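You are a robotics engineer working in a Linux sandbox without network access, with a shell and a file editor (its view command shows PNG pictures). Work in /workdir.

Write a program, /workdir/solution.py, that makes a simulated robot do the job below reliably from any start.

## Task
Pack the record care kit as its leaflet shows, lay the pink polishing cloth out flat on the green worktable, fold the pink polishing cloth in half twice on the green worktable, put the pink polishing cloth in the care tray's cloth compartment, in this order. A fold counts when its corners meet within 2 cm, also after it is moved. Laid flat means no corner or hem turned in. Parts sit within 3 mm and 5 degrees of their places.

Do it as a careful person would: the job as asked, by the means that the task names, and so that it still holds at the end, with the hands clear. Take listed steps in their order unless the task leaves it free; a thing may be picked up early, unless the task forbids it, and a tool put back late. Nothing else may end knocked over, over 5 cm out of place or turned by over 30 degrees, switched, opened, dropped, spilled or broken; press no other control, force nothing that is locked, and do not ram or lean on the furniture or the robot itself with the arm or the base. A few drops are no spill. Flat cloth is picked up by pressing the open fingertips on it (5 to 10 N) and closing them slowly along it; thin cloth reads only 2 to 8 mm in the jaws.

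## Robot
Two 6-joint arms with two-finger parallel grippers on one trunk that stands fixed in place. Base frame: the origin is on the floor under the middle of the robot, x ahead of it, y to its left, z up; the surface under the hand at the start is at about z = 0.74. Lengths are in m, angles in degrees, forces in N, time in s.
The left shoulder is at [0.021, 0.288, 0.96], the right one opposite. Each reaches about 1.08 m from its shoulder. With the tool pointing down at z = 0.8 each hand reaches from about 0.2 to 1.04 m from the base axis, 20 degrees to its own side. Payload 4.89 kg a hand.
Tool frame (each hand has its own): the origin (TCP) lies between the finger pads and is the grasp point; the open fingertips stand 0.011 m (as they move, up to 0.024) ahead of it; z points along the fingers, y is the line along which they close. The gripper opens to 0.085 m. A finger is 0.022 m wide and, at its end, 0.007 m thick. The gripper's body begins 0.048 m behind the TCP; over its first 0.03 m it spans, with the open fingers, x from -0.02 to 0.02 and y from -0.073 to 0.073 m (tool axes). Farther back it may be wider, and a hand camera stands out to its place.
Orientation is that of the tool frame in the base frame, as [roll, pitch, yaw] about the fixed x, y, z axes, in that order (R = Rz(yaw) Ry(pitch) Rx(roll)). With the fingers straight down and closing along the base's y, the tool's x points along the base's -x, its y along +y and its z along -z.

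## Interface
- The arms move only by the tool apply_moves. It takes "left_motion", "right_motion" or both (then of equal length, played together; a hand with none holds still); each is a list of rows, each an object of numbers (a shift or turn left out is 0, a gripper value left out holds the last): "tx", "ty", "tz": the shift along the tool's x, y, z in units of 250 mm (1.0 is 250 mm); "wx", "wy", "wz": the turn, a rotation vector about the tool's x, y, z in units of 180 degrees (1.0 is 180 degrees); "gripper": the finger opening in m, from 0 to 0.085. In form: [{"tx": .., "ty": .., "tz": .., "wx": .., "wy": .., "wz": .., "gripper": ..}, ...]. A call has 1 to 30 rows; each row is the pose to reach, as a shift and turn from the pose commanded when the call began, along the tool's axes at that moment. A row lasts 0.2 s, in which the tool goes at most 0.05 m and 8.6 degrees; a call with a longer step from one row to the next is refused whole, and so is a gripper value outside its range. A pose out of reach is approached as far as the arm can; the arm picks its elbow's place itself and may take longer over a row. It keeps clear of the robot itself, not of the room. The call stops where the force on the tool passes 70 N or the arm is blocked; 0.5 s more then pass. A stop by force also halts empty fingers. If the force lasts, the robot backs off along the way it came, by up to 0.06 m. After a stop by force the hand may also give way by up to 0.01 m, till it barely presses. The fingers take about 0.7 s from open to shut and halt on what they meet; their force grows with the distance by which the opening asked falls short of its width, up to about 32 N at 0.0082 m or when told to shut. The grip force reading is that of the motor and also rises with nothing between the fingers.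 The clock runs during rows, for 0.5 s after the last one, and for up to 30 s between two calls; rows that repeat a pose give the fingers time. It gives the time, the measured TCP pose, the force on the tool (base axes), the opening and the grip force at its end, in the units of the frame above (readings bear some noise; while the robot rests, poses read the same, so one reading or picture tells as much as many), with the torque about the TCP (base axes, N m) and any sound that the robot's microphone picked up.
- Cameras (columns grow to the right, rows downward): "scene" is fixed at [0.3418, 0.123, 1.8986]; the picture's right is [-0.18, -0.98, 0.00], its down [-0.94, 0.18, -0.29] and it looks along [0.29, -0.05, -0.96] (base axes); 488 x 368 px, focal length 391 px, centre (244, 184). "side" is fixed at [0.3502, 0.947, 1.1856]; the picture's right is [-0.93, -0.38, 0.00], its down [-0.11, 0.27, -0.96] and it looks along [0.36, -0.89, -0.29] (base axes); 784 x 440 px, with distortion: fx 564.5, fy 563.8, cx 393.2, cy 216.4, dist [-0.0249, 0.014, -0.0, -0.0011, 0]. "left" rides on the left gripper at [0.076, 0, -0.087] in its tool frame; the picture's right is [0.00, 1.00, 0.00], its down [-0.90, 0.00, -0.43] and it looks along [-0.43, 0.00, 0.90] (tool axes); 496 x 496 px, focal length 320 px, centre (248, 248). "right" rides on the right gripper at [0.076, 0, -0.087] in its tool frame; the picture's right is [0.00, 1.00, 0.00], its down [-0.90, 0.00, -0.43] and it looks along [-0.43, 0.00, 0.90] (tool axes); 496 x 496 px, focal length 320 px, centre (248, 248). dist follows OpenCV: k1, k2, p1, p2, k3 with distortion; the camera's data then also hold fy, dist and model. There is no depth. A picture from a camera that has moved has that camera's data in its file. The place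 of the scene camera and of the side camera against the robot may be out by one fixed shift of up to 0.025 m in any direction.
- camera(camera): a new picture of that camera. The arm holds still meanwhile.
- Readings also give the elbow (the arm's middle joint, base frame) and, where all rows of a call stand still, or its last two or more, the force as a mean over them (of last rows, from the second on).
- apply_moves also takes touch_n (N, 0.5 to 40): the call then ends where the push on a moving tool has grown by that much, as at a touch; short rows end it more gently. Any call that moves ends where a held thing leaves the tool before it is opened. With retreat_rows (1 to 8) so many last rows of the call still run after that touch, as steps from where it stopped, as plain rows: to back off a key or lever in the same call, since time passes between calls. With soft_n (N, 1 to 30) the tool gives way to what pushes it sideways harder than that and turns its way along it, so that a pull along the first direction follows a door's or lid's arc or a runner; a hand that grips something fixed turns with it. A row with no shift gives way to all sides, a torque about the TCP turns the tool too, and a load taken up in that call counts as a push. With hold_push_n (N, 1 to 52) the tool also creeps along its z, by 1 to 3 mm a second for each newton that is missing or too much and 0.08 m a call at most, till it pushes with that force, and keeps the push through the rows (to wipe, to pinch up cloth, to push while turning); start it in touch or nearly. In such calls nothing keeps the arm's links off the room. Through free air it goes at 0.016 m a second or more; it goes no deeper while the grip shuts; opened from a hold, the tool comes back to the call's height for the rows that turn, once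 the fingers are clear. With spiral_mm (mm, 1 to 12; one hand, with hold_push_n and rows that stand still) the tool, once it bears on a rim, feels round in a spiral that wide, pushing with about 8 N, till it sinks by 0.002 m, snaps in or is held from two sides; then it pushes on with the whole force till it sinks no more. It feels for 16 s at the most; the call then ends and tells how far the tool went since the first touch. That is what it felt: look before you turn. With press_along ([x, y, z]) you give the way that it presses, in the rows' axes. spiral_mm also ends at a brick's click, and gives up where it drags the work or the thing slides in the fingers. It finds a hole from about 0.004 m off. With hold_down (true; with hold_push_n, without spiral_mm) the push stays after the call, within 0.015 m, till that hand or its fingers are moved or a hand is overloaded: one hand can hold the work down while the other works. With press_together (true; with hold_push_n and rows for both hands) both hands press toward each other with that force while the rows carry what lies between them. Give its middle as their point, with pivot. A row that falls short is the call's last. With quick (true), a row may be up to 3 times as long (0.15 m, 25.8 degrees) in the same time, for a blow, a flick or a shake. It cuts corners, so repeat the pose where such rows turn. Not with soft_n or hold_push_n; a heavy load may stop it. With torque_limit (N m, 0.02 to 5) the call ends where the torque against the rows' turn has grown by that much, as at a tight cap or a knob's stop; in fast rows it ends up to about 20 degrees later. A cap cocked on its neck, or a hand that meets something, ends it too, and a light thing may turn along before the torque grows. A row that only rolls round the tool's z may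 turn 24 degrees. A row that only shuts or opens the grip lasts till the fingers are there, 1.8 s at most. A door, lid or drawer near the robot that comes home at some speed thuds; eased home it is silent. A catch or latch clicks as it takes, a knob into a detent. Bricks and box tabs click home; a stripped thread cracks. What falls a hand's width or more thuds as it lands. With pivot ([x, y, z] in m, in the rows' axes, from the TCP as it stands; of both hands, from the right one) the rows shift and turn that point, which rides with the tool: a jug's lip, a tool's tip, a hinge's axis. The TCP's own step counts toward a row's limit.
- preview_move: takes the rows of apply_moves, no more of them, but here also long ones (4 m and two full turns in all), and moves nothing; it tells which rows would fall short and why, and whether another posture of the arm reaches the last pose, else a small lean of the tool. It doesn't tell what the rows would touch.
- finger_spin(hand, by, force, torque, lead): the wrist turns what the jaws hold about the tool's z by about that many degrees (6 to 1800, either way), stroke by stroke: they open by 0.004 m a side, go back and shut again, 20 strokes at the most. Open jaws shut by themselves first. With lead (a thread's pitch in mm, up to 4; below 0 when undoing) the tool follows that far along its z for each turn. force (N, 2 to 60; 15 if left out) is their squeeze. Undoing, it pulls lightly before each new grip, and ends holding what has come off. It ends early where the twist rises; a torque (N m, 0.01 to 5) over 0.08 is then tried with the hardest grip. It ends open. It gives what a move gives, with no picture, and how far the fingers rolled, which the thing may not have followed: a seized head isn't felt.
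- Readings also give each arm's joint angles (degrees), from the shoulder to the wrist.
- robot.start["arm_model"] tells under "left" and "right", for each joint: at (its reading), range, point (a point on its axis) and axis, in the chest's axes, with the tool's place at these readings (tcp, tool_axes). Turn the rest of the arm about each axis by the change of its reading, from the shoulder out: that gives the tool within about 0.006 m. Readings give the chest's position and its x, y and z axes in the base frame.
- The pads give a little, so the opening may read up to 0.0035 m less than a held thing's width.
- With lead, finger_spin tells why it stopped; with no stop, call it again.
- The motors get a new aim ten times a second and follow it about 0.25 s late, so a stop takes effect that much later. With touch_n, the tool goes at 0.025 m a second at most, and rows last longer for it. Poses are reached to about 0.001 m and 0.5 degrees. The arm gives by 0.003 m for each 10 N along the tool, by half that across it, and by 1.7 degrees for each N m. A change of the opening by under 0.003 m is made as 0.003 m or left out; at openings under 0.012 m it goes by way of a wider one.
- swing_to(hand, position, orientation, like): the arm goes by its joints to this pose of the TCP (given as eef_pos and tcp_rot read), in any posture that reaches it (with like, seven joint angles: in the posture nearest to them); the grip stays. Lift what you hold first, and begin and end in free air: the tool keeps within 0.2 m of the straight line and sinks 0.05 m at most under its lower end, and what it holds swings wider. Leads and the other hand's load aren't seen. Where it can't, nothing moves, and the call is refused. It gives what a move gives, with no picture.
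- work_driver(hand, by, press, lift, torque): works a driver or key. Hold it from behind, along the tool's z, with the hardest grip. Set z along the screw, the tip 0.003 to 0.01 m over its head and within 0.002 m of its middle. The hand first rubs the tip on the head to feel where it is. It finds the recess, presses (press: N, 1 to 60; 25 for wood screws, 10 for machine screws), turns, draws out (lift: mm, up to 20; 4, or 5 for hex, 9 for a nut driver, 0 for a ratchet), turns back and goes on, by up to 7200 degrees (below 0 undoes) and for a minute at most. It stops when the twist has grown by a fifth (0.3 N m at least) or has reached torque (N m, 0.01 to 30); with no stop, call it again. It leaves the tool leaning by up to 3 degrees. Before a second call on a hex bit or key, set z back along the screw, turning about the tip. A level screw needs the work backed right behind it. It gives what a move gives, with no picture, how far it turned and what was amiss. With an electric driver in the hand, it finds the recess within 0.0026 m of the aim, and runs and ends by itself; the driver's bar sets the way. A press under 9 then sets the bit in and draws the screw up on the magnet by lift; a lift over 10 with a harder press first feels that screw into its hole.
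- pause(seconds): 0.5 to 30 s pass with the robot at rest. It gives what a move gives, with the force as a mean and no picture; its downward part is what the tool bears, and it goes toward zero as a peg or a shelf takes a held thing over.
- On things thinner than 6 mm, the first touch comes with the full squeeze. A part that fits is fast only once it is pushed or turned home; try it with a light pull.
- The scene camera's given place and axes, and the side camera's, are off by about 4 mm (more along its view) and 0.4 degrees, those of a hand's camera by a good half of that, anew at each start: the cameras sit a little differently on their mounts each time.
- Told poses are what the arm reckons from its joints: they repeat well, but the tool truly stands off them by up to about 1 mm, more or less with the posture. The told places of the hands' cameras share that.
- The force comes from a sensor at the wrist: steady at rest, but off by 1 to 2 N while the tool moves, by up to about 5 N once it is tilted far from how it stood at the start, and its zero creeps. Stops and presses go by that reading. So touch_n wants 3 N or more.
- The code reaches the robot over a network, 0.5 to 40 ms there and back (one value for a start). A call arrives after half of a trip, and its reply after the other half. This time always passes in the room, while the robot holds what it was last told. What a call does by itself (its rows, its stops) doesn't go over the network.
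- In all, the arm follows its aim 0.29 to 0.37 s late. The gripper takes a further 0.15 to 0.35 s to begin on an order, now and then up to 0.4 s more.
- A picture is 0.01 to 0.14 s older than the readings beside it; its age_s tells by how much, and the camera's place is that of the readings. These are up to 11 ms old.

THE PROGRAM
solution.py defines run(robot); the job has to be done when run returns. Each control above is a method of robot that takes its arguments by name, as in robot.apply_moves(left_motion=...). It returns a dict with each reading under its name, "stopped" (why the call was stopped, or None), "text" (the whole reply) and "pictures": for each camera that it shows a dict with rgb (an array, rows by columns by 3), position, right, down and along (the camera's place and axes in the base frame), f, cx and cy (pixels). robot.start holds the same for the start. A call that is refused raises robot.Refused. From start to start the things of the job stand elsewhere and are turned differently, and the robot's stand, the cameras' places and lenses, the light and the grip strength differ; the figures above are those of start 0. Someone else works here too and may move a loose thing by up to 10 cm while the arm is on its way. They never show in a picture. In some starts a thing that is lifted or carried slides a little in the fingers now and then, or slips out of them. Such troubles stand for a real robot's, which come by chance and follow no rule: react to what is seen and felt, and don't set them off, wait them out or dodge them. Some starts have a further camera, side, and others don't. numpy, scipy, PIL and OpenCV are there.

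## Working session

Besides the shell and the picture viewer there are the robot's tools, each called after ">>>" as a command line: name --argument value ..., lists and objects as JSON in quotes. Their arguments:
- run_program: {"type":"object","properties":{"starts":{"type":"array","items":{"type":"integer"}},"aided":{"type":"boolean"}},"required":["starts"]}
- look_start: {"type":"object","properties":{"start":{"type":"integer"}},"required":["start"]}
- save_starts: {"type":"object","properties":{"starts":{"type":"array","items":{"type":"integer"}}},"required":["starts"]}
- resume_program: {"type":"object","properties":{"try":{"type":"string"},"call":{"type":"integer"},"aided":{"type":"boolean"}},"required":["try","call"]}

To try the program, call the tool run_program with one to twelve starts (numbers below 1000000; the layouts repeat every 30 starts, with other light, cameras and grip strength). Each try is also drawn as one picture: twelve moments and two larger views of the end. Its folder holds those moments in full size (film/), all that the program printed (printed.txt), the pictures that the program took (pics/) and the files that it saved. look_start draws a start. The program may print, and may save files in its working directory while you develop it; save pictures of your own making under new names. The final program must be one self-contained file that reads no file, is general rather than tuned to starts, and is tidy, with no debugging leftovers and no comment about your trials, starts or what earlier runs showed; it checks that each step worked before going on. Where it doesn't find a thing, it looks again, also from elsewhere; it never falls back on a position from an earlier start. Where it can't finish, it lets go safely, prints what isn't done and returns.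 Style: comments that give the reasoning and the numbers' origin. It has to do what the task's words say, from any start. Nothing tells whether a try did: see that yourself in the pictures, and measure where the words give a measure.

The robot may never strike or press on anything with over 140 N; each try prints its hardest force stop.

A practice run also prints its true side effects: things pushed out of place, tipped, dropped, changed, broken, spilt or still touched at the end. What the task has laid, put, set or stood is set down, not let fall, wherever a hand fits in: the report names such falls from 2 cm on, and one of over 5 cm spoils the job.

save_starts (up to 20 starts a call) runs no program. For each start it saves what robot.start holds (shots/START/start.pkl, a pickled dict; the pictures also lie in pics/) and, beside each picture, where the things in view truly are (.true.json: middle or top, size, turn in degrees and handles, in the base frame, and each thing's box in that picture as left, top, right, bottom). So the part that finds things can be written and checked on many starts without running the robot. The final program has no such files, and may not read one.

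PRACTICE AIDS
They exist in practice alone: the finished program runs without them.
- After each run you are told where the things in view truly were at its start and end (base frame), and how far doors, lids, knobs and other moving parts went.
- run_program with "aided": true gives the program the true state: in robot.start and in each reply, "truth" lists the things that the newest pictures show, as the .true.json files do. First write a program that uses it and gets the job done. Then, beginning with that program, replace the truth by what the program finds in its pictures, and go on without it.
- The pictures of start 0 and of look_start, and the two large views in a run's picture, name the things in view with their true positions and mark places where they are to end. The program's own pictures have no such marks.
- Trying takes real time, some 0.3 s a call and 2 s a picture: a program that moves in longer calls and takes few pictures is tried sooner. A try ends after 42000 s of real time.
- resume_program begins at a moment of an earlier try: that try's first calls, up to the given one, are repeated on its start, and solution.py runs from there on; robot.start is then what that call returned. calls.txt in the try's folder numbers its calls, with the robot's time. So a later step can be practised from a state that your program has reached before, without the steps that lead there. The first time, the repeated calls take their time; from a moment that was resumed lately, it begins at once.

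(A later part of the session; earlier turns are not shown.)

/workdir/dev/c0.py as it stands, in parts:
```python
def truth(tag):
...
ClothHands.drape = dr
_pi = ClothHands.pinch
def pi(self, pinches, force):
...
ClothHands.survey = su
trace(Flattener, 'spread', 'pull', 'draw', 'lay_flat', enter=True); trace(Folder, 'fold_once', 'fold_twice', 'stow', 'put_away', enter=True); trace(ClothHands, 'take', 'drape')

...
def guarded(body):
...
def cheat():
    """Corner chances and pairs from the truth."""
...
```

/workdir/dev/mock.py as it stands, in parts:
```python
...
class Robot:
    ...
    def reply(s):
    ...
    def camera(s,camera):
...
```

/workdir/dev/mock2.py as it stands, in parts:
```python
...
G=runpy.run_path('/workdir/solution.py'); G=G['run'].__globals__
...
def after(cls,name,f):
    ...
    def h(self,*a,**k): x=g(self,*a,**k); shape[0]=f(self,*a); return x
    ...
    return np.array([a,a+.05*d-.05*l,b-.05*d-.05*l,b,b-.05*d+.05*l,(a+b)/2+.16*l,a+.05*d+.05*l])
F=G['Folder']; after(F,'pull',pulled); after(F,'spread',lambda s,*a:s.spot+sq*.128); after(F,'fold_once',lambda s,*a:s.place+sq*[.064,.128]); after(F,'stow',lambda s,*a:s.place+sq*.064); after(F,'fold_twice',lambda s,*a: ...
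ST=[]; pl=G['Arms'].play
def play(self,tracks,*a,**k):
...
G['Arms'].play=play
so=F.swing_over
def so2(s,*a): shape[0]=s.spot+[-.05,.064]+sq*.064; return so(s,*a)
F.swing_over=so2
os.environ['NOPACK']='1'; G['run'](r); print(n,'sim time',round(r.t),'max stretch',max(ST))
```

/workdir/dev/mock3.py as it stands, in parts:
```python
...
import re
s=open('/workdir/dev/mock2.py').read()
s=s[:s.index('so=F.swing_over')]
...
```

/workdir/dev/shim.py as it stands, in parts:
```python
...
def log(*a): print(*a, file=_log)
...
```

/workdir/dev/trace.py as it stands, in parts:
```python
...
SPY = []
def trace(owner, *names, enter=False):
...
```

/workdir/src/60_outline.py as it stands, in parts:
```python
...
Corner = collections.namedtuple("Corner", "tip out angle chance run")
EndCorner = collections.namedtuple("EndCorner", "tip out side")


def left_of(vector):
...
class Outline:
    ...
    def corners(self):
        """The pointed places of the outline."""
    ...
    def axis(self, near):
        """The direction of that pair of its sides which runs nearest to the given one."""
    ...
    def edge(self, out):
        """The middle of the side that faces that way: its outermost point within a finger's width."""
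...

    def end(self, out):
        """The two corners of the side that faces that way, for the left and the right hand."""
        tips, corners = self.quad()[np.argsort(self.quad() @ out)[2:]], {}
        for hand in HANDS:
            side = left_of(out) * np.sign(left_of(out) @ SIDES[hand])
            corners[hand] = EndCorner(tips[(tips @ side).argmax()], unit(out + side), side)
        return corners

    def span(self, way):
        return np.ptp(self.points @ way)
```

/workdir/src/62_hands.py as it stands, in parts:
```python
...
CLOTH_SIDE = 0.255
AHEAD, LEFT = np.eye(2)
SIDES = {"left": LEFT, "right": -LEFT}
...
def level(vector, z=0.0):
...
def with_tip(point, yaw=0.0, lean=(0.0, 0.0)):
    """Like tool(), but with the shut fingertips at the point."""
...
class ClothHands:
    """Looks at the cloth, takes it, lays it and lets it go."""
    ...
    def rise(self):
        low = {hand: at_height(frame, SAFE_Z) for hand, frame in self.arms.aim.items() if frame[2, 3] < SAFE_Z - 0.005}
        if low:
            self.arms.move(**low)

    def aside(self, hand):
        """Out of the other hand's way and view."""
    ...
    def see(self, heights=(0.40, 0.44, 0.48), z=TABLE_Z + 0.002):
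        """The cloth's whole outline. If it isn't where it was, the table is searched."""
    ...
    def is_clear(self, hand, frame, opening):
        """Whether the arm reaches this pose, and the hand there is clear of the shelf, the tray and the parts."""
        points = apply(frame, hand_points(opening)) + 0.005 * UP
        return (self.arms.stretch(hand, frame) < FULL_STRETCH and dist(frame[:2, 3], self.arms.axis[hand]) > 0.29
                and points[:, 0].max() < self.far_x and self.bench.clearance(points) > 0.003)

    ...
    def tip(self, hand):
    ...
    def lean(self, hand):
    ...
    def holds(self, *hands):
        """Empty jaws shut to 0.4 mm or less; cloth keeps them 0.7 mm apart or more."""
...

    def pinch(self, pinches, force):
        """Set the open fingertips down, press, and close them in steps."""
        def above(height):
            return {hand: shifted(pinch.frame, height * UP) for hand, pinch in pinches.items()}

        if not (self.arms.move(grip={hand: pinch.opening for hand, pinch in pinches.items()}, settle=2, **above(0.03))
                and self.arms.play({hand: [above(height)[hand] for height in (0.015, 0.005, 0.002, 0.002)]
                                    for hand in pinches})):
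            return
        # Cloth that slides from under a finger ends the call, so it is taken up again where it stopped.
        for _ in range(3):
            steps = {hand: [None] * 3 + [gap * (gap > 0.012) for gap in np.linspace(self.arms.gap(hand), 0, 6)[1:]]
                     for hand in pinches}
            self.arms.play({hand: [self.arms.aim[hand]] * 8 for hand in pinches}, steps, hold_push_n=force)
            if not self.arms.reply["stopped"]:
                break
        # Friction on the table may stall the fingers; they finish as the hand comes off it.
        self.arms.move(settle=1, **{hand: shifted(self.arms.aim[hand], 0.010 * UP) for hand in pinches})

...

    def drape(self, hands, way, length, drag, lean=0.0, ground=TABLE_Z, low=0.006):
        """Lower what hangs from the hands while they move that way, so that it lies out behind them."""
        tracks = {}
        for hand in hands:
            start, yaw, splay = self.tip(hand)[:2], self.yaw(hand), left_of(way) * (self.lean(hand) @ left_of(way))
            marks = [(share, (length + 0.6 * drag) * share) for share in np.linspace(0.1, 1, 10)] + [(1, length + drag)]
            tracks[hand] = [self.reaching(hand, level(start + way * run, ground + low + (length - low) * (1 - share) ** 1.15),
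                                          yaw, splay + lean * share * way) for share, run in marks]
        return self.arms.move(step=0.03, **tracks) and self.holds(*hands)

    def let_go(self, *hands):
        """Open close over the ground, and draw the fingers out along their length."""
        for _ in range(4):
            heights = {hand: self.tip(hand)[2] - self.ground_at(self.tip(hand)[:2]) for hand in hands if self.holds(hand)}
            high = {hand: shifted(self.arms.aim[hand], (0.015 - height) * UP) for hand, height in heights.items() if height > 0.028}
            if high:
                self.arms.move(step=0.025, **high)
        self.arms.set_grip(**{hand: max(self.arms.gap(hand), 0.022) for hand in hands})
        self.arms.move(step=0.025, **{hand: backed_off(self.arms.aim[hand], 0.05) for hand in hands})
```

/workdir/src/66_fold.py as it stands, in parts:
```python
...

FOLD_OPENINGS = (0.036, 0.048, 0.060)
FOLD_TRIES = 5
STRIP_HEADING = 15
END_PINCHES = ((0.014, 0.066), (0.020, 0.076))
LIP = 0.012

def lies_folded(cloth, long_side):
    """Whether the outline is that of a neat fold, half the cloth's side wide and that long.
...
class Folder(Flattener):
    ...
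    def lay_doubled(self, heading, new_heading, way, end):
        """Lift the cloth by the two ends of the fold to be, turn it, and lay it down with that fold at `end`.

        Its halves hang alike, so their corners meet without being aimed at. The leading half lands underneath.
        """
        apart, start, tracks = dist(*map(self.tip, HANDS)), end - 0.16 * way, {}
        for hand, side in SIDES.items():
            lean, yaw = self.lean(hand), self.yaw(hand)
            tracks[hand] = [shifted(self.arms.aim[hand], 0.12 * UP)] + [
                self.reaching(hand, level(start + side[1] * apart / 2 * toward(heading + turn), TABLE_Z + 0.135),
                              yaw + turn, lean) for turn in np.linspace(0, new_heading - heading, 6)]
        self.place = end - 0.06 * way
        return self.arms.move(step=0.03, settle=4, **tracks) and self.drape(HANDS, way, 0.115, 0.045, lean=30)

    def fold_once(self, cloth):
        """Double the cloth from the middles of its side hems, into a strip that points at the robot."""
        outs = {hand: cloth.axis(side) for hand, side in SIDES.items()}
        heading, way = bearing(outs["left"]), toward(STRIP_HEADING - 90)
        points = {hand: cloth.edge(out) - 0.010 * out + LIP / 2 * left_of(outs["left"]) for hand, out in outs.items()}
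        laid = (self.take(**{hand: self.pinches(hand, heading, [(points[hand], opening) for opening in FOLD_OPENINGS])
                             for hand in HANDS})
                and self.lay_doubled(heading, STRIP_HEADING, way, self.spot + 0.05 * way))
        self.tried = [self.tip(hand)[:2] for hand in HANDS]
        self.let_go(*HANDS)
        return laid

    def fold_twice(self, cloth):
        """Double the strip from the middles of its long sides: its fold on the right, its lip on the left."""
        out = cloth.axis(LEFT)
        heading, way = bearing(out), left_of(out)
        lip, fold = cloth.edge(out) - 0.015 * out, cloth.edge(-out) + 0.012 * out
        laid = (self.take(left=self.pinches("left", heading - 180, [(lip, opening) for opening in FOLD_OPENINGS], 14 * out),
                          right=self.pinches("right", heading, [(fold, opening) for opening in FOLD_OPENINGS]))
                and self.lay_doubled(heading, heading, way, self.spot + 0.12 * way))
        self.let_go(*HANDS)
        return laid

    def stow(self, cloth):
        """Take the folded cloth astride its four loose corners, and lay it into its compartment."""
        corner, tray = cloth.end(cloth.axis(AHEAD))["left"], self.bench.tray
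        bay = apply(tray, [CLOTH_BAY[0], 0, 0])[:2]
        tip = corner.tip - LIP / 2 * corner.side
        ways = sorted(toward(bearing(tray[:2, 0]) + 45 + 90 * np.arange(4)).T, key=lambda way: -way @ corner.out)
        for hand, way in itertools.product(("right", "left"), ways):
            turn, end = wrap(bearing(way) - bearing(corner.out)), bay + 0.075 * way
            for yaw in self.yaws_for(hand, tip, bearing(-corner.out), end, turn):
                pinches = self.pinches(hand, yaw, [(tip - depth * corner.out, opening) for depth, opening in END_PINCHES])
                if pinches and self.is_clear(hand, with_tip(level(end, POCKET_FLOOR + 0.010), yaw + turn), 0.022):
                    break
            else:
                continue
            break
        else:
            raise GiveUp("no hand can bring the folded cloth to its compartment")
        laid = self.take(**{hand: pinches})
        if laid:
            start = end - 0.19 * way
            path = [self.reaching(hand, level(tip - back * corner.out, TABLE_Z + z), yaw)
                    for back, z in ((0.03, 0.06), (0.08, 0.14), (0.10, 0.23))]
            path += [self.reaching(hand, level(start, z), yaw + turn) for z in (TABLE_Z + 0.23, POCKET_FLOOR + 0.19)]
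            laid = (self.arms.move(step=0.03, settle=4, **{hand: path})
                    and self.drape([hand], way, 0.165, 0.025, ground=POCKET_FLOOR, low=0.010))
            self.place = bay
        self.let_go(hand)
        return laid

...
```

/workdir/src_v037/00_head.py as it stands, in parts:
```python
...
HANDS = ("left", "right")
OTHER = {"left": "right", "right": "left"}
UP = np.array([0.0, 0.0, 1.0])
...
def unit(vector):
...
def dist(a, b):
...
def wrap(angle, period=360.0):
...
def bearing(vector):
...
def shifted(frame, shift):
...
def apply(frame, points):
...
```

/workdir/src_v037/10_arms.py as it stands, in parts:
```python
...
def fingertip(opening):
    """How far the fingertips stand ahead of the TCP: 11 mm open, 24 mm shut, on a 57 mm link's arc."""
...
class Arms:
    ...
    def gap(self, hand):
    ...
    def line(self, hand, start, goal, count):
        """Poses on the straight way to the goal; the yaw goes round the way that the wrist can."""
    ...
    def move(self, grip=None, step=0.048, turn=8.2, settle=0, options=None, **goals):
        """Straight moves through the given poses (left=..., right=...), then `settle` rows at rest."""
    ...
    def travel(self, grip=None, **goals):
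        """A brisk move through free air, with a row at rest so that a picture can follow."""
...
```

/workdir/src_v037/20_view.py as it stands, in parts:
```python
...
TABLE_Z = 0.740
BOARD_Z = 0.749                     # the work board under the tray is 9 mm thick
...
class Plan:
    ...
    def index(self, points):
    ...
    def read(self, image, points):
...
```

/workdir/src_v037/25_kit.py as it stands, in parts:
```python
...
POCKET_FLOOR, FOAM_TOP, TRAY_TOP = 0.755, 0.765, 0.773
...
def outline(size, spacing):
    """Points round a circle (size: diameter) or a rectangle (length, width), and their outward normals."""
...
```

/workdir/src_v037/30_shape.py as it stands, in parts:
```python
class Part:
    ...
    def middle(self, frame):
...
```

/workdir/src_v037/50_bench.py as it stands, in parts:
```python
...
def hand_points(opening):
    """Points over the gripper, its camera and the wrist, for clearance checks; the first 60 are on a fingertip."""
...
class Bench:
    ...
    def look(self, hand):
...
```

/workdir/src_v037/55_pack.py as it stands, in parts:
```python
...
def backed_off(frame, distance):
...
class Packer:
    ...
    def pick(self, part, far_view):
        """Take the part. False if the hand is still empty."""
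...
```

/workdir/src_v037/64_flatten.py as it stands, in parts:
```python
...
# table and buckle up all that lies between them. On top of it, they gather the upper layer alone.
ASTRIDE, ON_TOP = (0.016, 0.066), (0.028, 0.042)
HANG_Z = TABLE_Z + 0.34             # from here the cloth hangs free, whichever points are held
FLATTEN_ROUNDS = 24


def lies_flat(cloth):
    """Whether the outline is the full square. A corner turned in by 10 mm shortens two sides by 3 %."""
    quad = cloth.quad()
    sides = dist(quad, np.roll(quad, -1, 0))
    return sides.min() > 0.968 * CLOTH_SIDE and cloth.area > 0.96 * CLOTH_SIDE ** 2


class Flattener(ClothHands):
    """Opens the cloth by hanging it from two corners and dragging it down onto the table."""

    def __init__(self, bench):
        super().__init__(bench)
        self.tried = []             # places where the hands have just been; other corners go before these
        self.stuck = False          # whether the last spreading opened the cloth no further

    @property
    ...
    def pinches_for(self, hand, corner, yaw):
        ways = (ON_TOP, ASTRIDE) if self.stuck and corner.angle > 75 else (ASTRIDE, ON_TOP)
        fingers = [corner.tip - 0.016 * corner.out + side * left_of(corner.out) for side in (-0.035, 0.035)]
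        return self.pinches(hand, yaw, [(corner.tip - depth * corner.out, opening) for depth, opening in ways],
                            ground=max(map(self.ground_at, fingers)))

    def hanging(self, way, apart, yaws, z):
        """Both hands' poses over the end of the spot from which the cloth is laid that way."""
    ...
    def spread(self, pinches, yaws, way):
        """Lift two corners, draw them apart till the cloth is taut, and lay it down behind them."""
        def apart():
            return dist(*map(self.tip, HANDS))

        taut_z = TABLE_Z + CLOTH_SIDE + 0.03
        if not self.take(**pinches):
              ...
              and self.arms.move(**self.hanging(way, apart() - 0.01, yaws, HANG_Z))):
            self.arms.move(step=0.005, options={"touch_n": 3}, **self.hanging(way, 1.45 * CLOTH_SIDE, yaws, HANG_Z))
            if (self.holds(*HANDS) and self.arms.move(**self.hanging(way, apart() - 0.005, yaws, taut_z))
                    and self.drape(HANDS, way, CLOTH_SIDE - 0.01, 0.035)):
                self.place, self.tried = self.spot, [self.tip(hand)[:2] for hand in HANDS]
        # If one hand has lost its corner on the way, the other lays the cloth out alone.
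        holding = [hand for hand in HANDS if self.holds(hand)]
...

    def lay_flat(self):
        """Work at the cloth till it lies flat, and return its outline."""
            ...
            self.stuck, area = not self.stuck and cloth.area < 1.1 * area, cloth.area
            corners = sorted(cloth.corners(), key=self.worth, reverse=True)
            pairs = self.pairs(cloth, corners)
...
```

View /tmp/m.png

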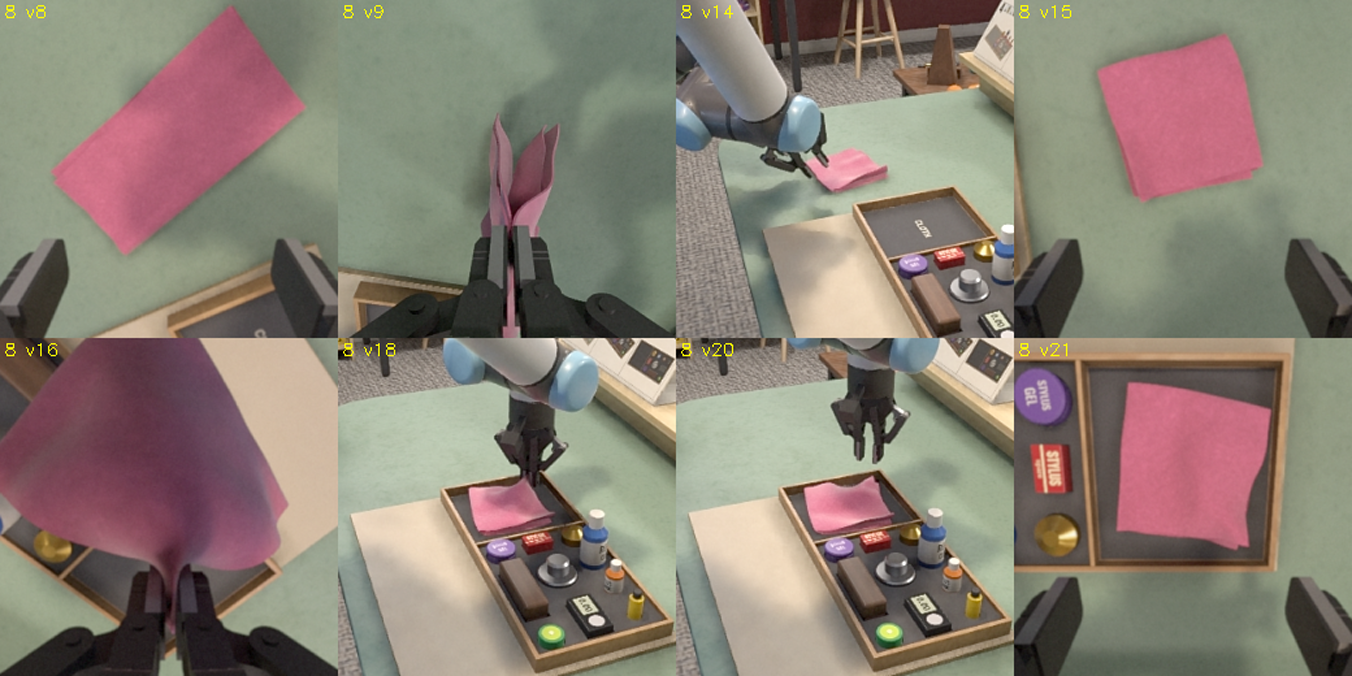

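```bash
cd /workdir; python - <<'E'
s=open('src/60_outline.py').read()
a=s.index('    def end(self'); b=s.index('    def span(self')
s=s[:a]+'''    def lane(self, way, offsets):
        """Where the cloth begins and ends, on average, along lines that run that way so far left of its middle."""
        around = self.points - self.quad().mean(0)
        lines = [self.points[np.argsort(abs(around @ left_of(way) - offset))[:8]] for offset in offsets]
        return [np.mean([line[pick(line @ way)] for line in lines], 0) for pick in (np.argmin, np.argmax)]

'''+s[b:]
s=s.replace('\nEndCorner = collections.namedtuple("EndCorner", "tip out side")','')
open('src/60_outline.py','w').write(s)

s=open('src/62_hands.py').read()
a=s.index('    def pinch(self'); b=s.index('    def drape(self')
s=s[:a]+'''    def approach(self, **pinches):
        """Bring the hands over these pinches; a hand that has none makes way."""
        self.rise()
        if len(pinches) == 1:
            self.aside(OTHER[next(iter(pinches))])
        else:
            # A hand that is over the cloth makes way first, so that the two come in from their own sides.
            self.arms.travel(**{hand: shifted(pinches[hand].frame, level(0.08 * SIDES[hand], 0.16)) for hand in HANDS})
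        return self.arms.travel(grip={hand: pinch.opening for hand, pinch in pinches.items()},
                                **{hand: shifted(pinch.frame, 0.10 * UP) for hand, pinch in pinches.items()})

    def set_down(self, **pinches):
        """Lower the open fingertips till they all but touch."""
        def above(hand, height):
            return shifted(pinches[hand].frame, height * UP)

        return (self.arms.move(grip={hand: pinch.opening for hand, pinch in pinches.items()}, settle=2,
                               **{hand: above(hand, 0.03) for hand in pinches})
                and self.arms.play({hand: [above(hand, height) for height in (0.015, 0.006, 0.003, 0.003)]
                                    for hand in pinches}))

    def rub(self, hands, shift, force, **options):
        """Press with the open fingertips and move them level. The pads take the upper layer along."""
        shares = np.linspace(0, 1, int(np.ceil(np.linalg.norm(shift) / 0.012)) + 1)
        self.arms.play({hand: [shifted(self.arms.aim[hand], level(shift) * share) for share in (0, 0, *shares, 1)]
                        for hand in hands}, hold_push_n=force, **options)

    def lift(self, hands, height):
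        return self.arms.move(settle=1, **{hand: shifted(self.arms.aim[hand], height * UP) for hand in hands})

    def close(self, hands):
        """Press with the open fingertips, and close them in steps."""
        # Cloth that slides from under a finger ends the call, so it is taken up again where it stopped.
        for _ in range(3):
            steps = {hand: [None] * 3 + [gap * (gap > 0.012) for gap in np.linspace(self.arms.gap(hand), 0, 6)[1:]]
                     for hand in hands}
            self.arms.play({hand: [self.arms.aim[hand]] * 8 for hand in hands}, steps, hold_push_n=7.0)
            if not self.arms.reply["stopped"]:
                break
        # Friction on the table may stall the fingers; they finish as the hand comes off it.
        self.lift(hands, 0.010)

    def take(self, **choices):
        """Each hand tries its list of pinches till it has cloth; tell whether all then have."""
        if not all(choices.values()) or not self.approach(**{hand: pinches[0] for hand, pinches in choices.items()}):
            return False
        for pinches in zip(*choices.values()):
            empty = {hand: pinch for hand, pinch in zip(choices, pinches) if not self.holds(hand)}
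            if self.set_down(**empty):
                self.close(empty)
            if self.holds(*choices):
                return True
        return False

'''+s[b:]
s=s.replace('''    def let_go(self, *hands):''','''    def unpinch(self, hands, opening):
        """Open the fingers while they press, which draws the pinched pleat flat again."""
        openings = [None] * 3 + list(np.linspace(0.016, opening, 4))
        self.arms.play({hand: [backed_off(self.arms.aim[hand], fingertip(gap or 0.0) - fingertip(0.0)) for gap in openings]
                        for hand in hands}, {hand: openings for hand in hands}, hold_push_n=4.0)

    def let_go(self, *hands):''')
open('src/62_hands.py','w').write(s)

s=open('src/64_flatten.py').read()
s=s.replace("ASTRIDE, ON_TOP = (0.016, 0.066), (0.028, 0.042)","ASTRIDE, ON_TOP = ((0.013, 0.060), (0.018, 0.070)), (0.028, 0.046)")
a=s.index('def lies_flat'); b=s.index('class Flattener')
s=s[:a]+'''LANE = np.array([0.04, 0.07, 0.10])  # the lines that stand for one half of the cloth, from its middle


def is_open(cloth, share):
    """Whether the outline is a square with sides of at least that share of the cloth's."""
    quad = cloth.quad()
    return dist(quad, np.roll(quad, -1, 0)).min() > share * CLOTH_SIDE and cloth.area > share * CLOTH_SIDE ** 2


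def lies_flat(cloth):
    """A corner turned in by 12 mm shortens a side by 4 %, and a hem turned in takes as much off the area."""
    return is_open(cloth, 0.96)


'''+s[b:]
s=s.replace("ways = (ON_TOP, ASTRIDE) if self.stuck and corner.angle > 75 else (ASTRIDE, ON_TOP)","ways = (ON_TOP, *ASTRIDE) if self.stuck and corner.angle > 75 else ASTRIDE")
s=s.replace('''            self.arms.move(step=0.005, options={"touch_n": 3}, **self.hanging(way, 1.45 * CLOTH_SIDE, yaws, HANG_Z))
            if (self.holds(*HANDS) and self.arms.move(**self.hanging(way, apart() - 0.005, yaws, taut_z))
                    and self.drape(HANDS, way, CLOTH_SIDE - 0.01, 0.035)):
''','''            taut = not self.arms.move(step=0.005, options={"touch_n": 3}, **self.hanging(way, HEM_APART, yaws, HANG_Z))
            if (self.holds(*HANDS) and self.arms.move(**self.hanging(way, apart() - 0.005 * taut, yaws, taut_z))
                    and self.drape(HANDS, way, CLOTH_SIDE - 0.01, 0.035)):
                self.unpinch(HANDS, 0.050)
                self.laid_way = way
''')
s=s.replace("FLATTEN_ROUNDS = 24","HEM_APART = CLOTH_SIDE - 0.022       # the fingertips' distance with a hem just straight between them\nFLATTEN_ROUNDS = 24")
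s=s.replace("        self.stuck = False ","        self.laid_way = AHEAD       # the way in which the cloth was last laid down\n        self.stuck = False ")
a=s.index('    def lay_flat')
s=s[:a]+'''    def presses(self, hand, points, way, lean):
        """Open fingertips side by side across a line that runs that way, at each of the points; or None."""
        yaw = 45 + wrap(bearing(way) - 45, 180)
        return self.pinches(hand, yaw, [(point, 0.064) for point in points], lean)

    def wipe(self, start, end):
        """Hold the cloth down near one end of a lane, and stroke it out over the other end.

        The fingers stay open, for shut ones nip the cloth.
        """
        way = unit(end - start)
        wiper = "left" if way.sum() > 0 else "right"
        stroke = (0.085 + CLOTH_SIDE - dist(start, end)) * way
        hold = self.presses(OTHER[wiper], [start + 0.035 * way], way, -12 * way)
        ends = self.presses(wiper, [end - 0.07 * way, end - 0.07 * way + stroke], way, 12 * way)
        if hold and ends:
            pinches = {OTHER[wiper]: hold[0], wiper: ends[0]}
            if self.approach(**pinches) and self.set_down(**pinches):
                self.rub([OTHER[wiper]], np.zeros(2), 10.0, hold_down=True)
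                self.rub([wiper], stroke, 3.0)

    def roll_out(self, cloth, out):
        """Rub the cloth away from the hem that faces that way. If that hem is tucked under, it rolls out."""
        pinches = {}
        for side in (-1, 1):
            hand = "left" if side * left_of(out).sum() > 0 else "right"
            point = cloth.lane(out, side * LANE)[1] - 0.012 * out
            pinches[hand] = self.pinches(hand, 45 + wrap(bearing(out) - 45, 180), [(point, 0.040), (point - 0.05 * out, 0.040)],
                                         6 * side * left_of(out) * 0)
        if all(pinches.values()):
            first = {hand: ends[0] for hand, ends in pinches.items()}
            if self.approach(**first) and self.set_down(**first):
                self.rub(HANDS, -0.05 * out, 5.0)

    def smooth(self, cloth):
        """Stroke the ridges out of a cloth that lies open, the shortest lane first; returns its outline."""
        ways = (self.laid_way, -self.laid_way, left_of(self.laid_way), -left_of(self.laid_way))
        strokes = [(way, side * np.sign(way.sum())) for way in ways for side in (-1, 1)]
        while strokes and is_open(cloth, 0.75) and not is_open(cloth, 0.975):
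            lanes = [cloth.lane(cloth.axis(way), side * LANE) for way, side in strokes]
            shortest = np.argmin([round(dist(*lane), 4) for lane in lanes])
            if dist(*lanes[shortest]) > CLOTH_SIDE - 0.005:
                break
            strokes.pop(shortest)
            self.wipe(*lanes[shortest])
            cloth = self.see()
        return cloth

    def lay_flat(self):
        """Work at the cloth till it lies flat, and return its outline."""
        area, pulled = 0.0, False
        for _ in range(FLATTEN_ROUNDS):
            cloth = self.see()
            if not pulled or lies_flat(cloth):
                cloth = self.smooth(cloth)
                if is_open(cloth, 0.75) and cloth.span(cloth.axis(self.laid_way)) < CLOTH_SIDE - 0.010:
                    self.roll_out(cloth, cloth.axis(-self.laid_way))
                    cloth = self.smooth(self.see())
            if lies_flat(cloth):
                return cloth
            self.stuck, area = not self.stuck and cloth.area < 1.1 * area < 0.7 * CLOTH_SIDE ** 2, cloth.area
'''+s[s.index("            corners = sorted(cloth.corners()"):]
open('src/64_flatten.py','w').write(s)

s=open('src/66_fold.py').read()
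s=s.replace("FOLD_OPENINGS = (0.036, 0.048, 0.060)","FOLD_OPENINGS = (0.046, 0.054, 0.040)")
s=s.replace(" + LIP / 2 * left_of(outs[\"left\"]) for hand"," for hand")
a=s.index('    def fold_twice'); b=s.index('    def stow')
s=s[:a]+'''    def fold_twice(self, cloth):
        """Double the strip from the middles of its long sides: its fold on the right, its hems on the left.

        A pinch takes only the layer that it touches. So the right hand first draws the upper layer back,
        and the left one, leaning, sets the edges of its pads on the lip of the lower layer that then shows.
        """
        out = cloth.axis(LEFT)
        heading, way = bearing(out), left_of(out)
        lip, fold = cloth.edge(out) - 0.0145 * out, cloth.edge(-out) + 0.017 * out
        left = self.pinches("left", heading - 180, [(lip, FOLD_OPENINGS[0])], 16 * out)
        right = self.pinches("right", heading, [(fold, FOLD_OPENINGS[0])])
        laid = left and right and self.approach(left=left[0], right=right[0]) and self.set_down(right=right[0])
        if laid:
            self.rub(["right"], -LIP * out, 6.0, hold_down=True)
            if self.set_down(left=left[0]):
                self.close(HANDS)
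            laid = self.holds(*HANDS) and self.lift(HANDS, 0.03) and self.has_both_layers(lip, out)
            laid = laid and self.lay_doubled(heading, heading, way, self.spot + 0.12 * way)
        self.let_go(*HANDS)
        return laid

    def has_both_layers(self, lip, out):
        self.bench.look("left")
        return True

'''+s[b:]
s=s.replace("LIP = 0.012","LIP = 0.009")
s=s.replace('''        corner, tray = cloth.end(cloth.axis(AHEAD))["left"], self.bench.tray
''','''        out, tray = unit(cloth.axis(AHEAD) + cloth.axis(LEFT)), self.bench.tray
''').replace("tip = corner.tip - LIP / 2 * corner.side","tip = cloth.quad()[(cloth.quad() @ out).argmax()]").replace("corner.out","out")
s=s.replace('''ground=POCKET_FLOOR, low=0.010))
''','''ground=POCKET_FLOOR, low=0.008))
            if laid:
                self.unpinch([hand], 0.045)
''').replace("with_tip(level(end, POCKET_FLOOR + 0.010), yaw + turn), 0.022)","with_tip(level(end, POCKET_FLOOR + 0.008), yaw + turn), 0.045)").replace("bay + 0.075 * way","bay + 0.070 * way")
s=s.replace("END_PINCHES = ((0.014, 0.066), (0.020, 0.076))","END_PINCHES = ((0.015, 0.064), (0.021, 0.076))")
s=s.replace("tracks[hand] = [shifted(self.arms.aim[hand], 0.12 * UP)] + [","tracks[hand] = [with_tip(level(self.tip(hand), TABLE_Z + 0.13), yaw, lean)] + [")
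open('src/66_fold.py','w').write(s)

s=open('dev/c0.py').read()
a=s.index('_pi = ClothHands.pinch'); b=s.index('_su =')
s=s[:a]+'''_pi = ClothHands.close
def pi(self, hands):
    g = {h: self.arms.gap(h) for h in hands}; _pi(self, hands)
    log('  PINCH', *['%s %.0f,%.0f g%.0f lean%.0f -> %.1f;' % (h[0], *self.tip(h)[:2] * 1000, g[h] * 1000, np.hypot(*self.lean(h)), 1000 * self.arms.gap(h)) for h in hands])
ClothHands.close = pi
'''+s[b:]
s=s.replace("trace(Flattener, 'spread', 'pull', 'draw', 'lay_flat', enter=True)","trace(Flattener, 'spread', 'pull', 'draw', 'lay_flat', 'wipe', 'roll_out', enter=True)")
open('dev/c0.py','w').write(s)
E
cat > dev/f2.py <<'E'
cheat()
FLATTEN_ROUNDS = 5
_dr2 = ClothHands.drape
def dr2(self, hands, way, length, *a, **kw):
    if length < 0.12: SPY[0].camera('left')
    return _dr2(self, hands, way, length, *a, **kw)
ClothHands.drape = dr2
_un = ClothHands.unpinch
def un(self, *a): SPY[0].camera('scene'); truth('before'); _un(self, *a)
ClothHands.unpinch = un
SP = [0]; _sp = Flattener.spread
def sp(self, *a): SP[0] += 1; return _sp(self, *a)
Flattener.spread = sp
_lf = lies_flat; _sm = Flattener.smooth; SMOOTHED = [0]
def sm(self, cloth):
    c = _sm(self, cloth); SMOOTHED[0] += is_open(cloth, 0.75); return c
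Flattener.smooth = sm
def lies_flat(cloth): return _lf(cloth) or (SMOOTHED[0] and is_open(cloth, 0.90))
def body(r, f):
    cloth = f.lay_flat()
    f.fold_once(cloth); cloth = f.see((0.33, 0.4)); log('FOLDED', lies_folded(cloth, CLOTH_SIDE))
    for k in range(2):
        if not 0.42 < cloth.area / CLOTH_SIDE ** 2 < 0.62: break
        f.fold_twice(cloth); cloth = f.see((0.3, 0.4), z=TABLE_Z + 0.004); log('FOLDED', lies_folded(cloth, CLOTH_SIDE / 2))
    if cloth.area < 0.35 * CLOTH_SIDE ** 2: f.stow(cloth); cloth = f.see((0.3, 0.4), POCKET_FLOOR + 0.004)
run = guarded(body)
E
python - <<'E'
s=open('/workdir/dev/mock2.py').read()
a=s.index("F=G['Folder']"); b=s.index("ST=[]")
s=s[:a]+'''F=G['Folder']; R=lambda a:G['spin'](G['UP'],a)[:2,:2].T; W=[0]
def wiped(s,*a): W[0]+=1; return s.spot+sq*([.118,.122] if W[0]<9 else .128)
after(F,'pull',pulled); after(F,'spread',lambda s,*a:s.spot+sq*[.118,.122]); after(F,'wipe',wiped); after(F,'fold_once',lambda s,*a:s.place+(sq*[.128,.064])@R(15)); after(F,'stow',lambda s,*a:s.place+sq*.064); after(F,'fold_twice',lambda s,*a:s.place+sq*.064@R(15))
'''+s[b:s.index("so=F.swing_over")]+s[s.index("os.environ['NOPACK']"):]
open('/workdir/dev/mock2.py','w').write(s)
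E
dev/build.sh dev/c0.py dev/f2.py; for n in 2 7 12 23 28; do python dev/mock2.py $n; grep -E "CRASH|Error|GIVEUP|OVERS|DONE|line " /tmp/mock/log.txt; grep -E "^> |hold_push" /tmp/mock/log.txt | awk '{printf "%s ", ($1==">")?$2:"."}'; echo; done
```

```text
2 sim time 288 max stretch 0.989
DONE
lay_flat pull . draw spread . . wipe . . wipe . . wipe . . wipe . . wipe . . wipe . . wipe . . wipe . . roll_out . wipe . . fold_once . fold_twice . . stow . . 
7 sim time 283 max stretch 0.985
DONE
lay_flat pull . draw spread . . wipe . . wipe . . wipe . . wipe . . wipe . . wipe . . wipe . . wipe . . roll_out . wipe . . fold_once . fold_twice . . stow . . 
12 sim time 287 max stretch 0.955
DONE
lay_flat pull . draw spread . . wipe . . wipe . . wipe . . wipe . . wipe . . wipe . . wipe . . wipe . . roll_out . wipe . . fold_once . fold_twice . . stow . . 
23 sim time 269 max stretch 0.959
DONE
lay_flat pull . draw spread . . wipe . . wipe . . wipe . . wipe . . wipe . . wipe . . wipe . . wipe . . roll_out . wipe . . fold_once . fold_twice . . stow . . 
28 sim time 270 max stretch 0.969
DONE
lay_flat spread . . wipe . . wipe . . wipe . . wipe . . wipe . . wipe . . wipe . . wipe . . roll_out . wipe . . fold_once . fold_twice . . stow . . 
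```

```bash
cd /workdir; python - <<'E'
s=open('src/62_hands.py').read()
s=s.replace('''and the hand there is clear of the shelf, the tray and the parts."""
        points = apply(frame, hand_points(opening)) + 0.005 * UP
''','''and the hand there is clear of all but the table and the cloth."""
        points = apply(frame, hand_points(opening)) + 0.005 * UP
        low = points[points[:, 2] < BOARD_Z, :2]
''').replace('''                and points[:, 0].max() < self.far_x and self.bench''','''                and all(self.plan.read(self.bare, point) > 0.5 for point in low[::5])
                and points[:, 0].max() < self.far_x and self.bench''')
open('src/62_hands.py','w').write(s)
E
grep -n "def read" -A6 src/20_view.py; dev/build.sh dev/c0.py dev/f2.py; for n in 1 12 16 26; do python dev/mock2.py $n; grep -E "CRASH|Error|GIVEUP|OVERS|DONE|line " /tmp/mock/log.txt; grep -E "^> |hold_push" /tmp/mock/log.txt | awk '{printf "%s ", ($1==">")?$2:"."}'; echo; done
```

```text
149:    def read(self, image, points):
150-        return View.sample(image.astype(np.float32), self.index(points)[..., ::-1])
151-
152-    def straighten(self, view, image, z):
153-        """The image as it falls on the plane at height z, and where the view covers that plane."""
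154-        pixels = view.project(np.dstack([self.points, np.full(self.shape, z)]))
155-        return view.sample(image, pixels), view.sees(pixels)
1 sim time 307 max stretch 0.966
DONE
lay_flat pull . draw pull . draw spread . . wipe . . wipe . . wipe . . wipe . . wipe . . wipe . . wipe . . wipe . . roll_out . wipe . . fold_once . fold_twice . . stow . . 
12 sim time 287 max stretch 0.955
DONE
lay_flat pull . draw spread . . wipe . . wipe . . wipe . . wipe . . wipe . . wipe . . wipe . . wipe . . roll_out . wipe . . fold_once . fold_twice . . stow . . 
16 sim time 286 max stretch 0.97
DONE
lay_flat pull . draw spread . . wipe . . wipe . . wipe . . wipe . . wipe . . wipe . . wipe . . wipe . . roll_out . wipe . . fold_once . fold_twice . . stow . . 
26 sim time 284 max stretch 0.956
DONE
lay_flat pull . draw spread . . wipe . . wipe . . wipe . . wipe . . wipe . . wipe . . wipe . . wipe . . roll_out . wipe . . fold_once . fold_twice . . stow . . 
```

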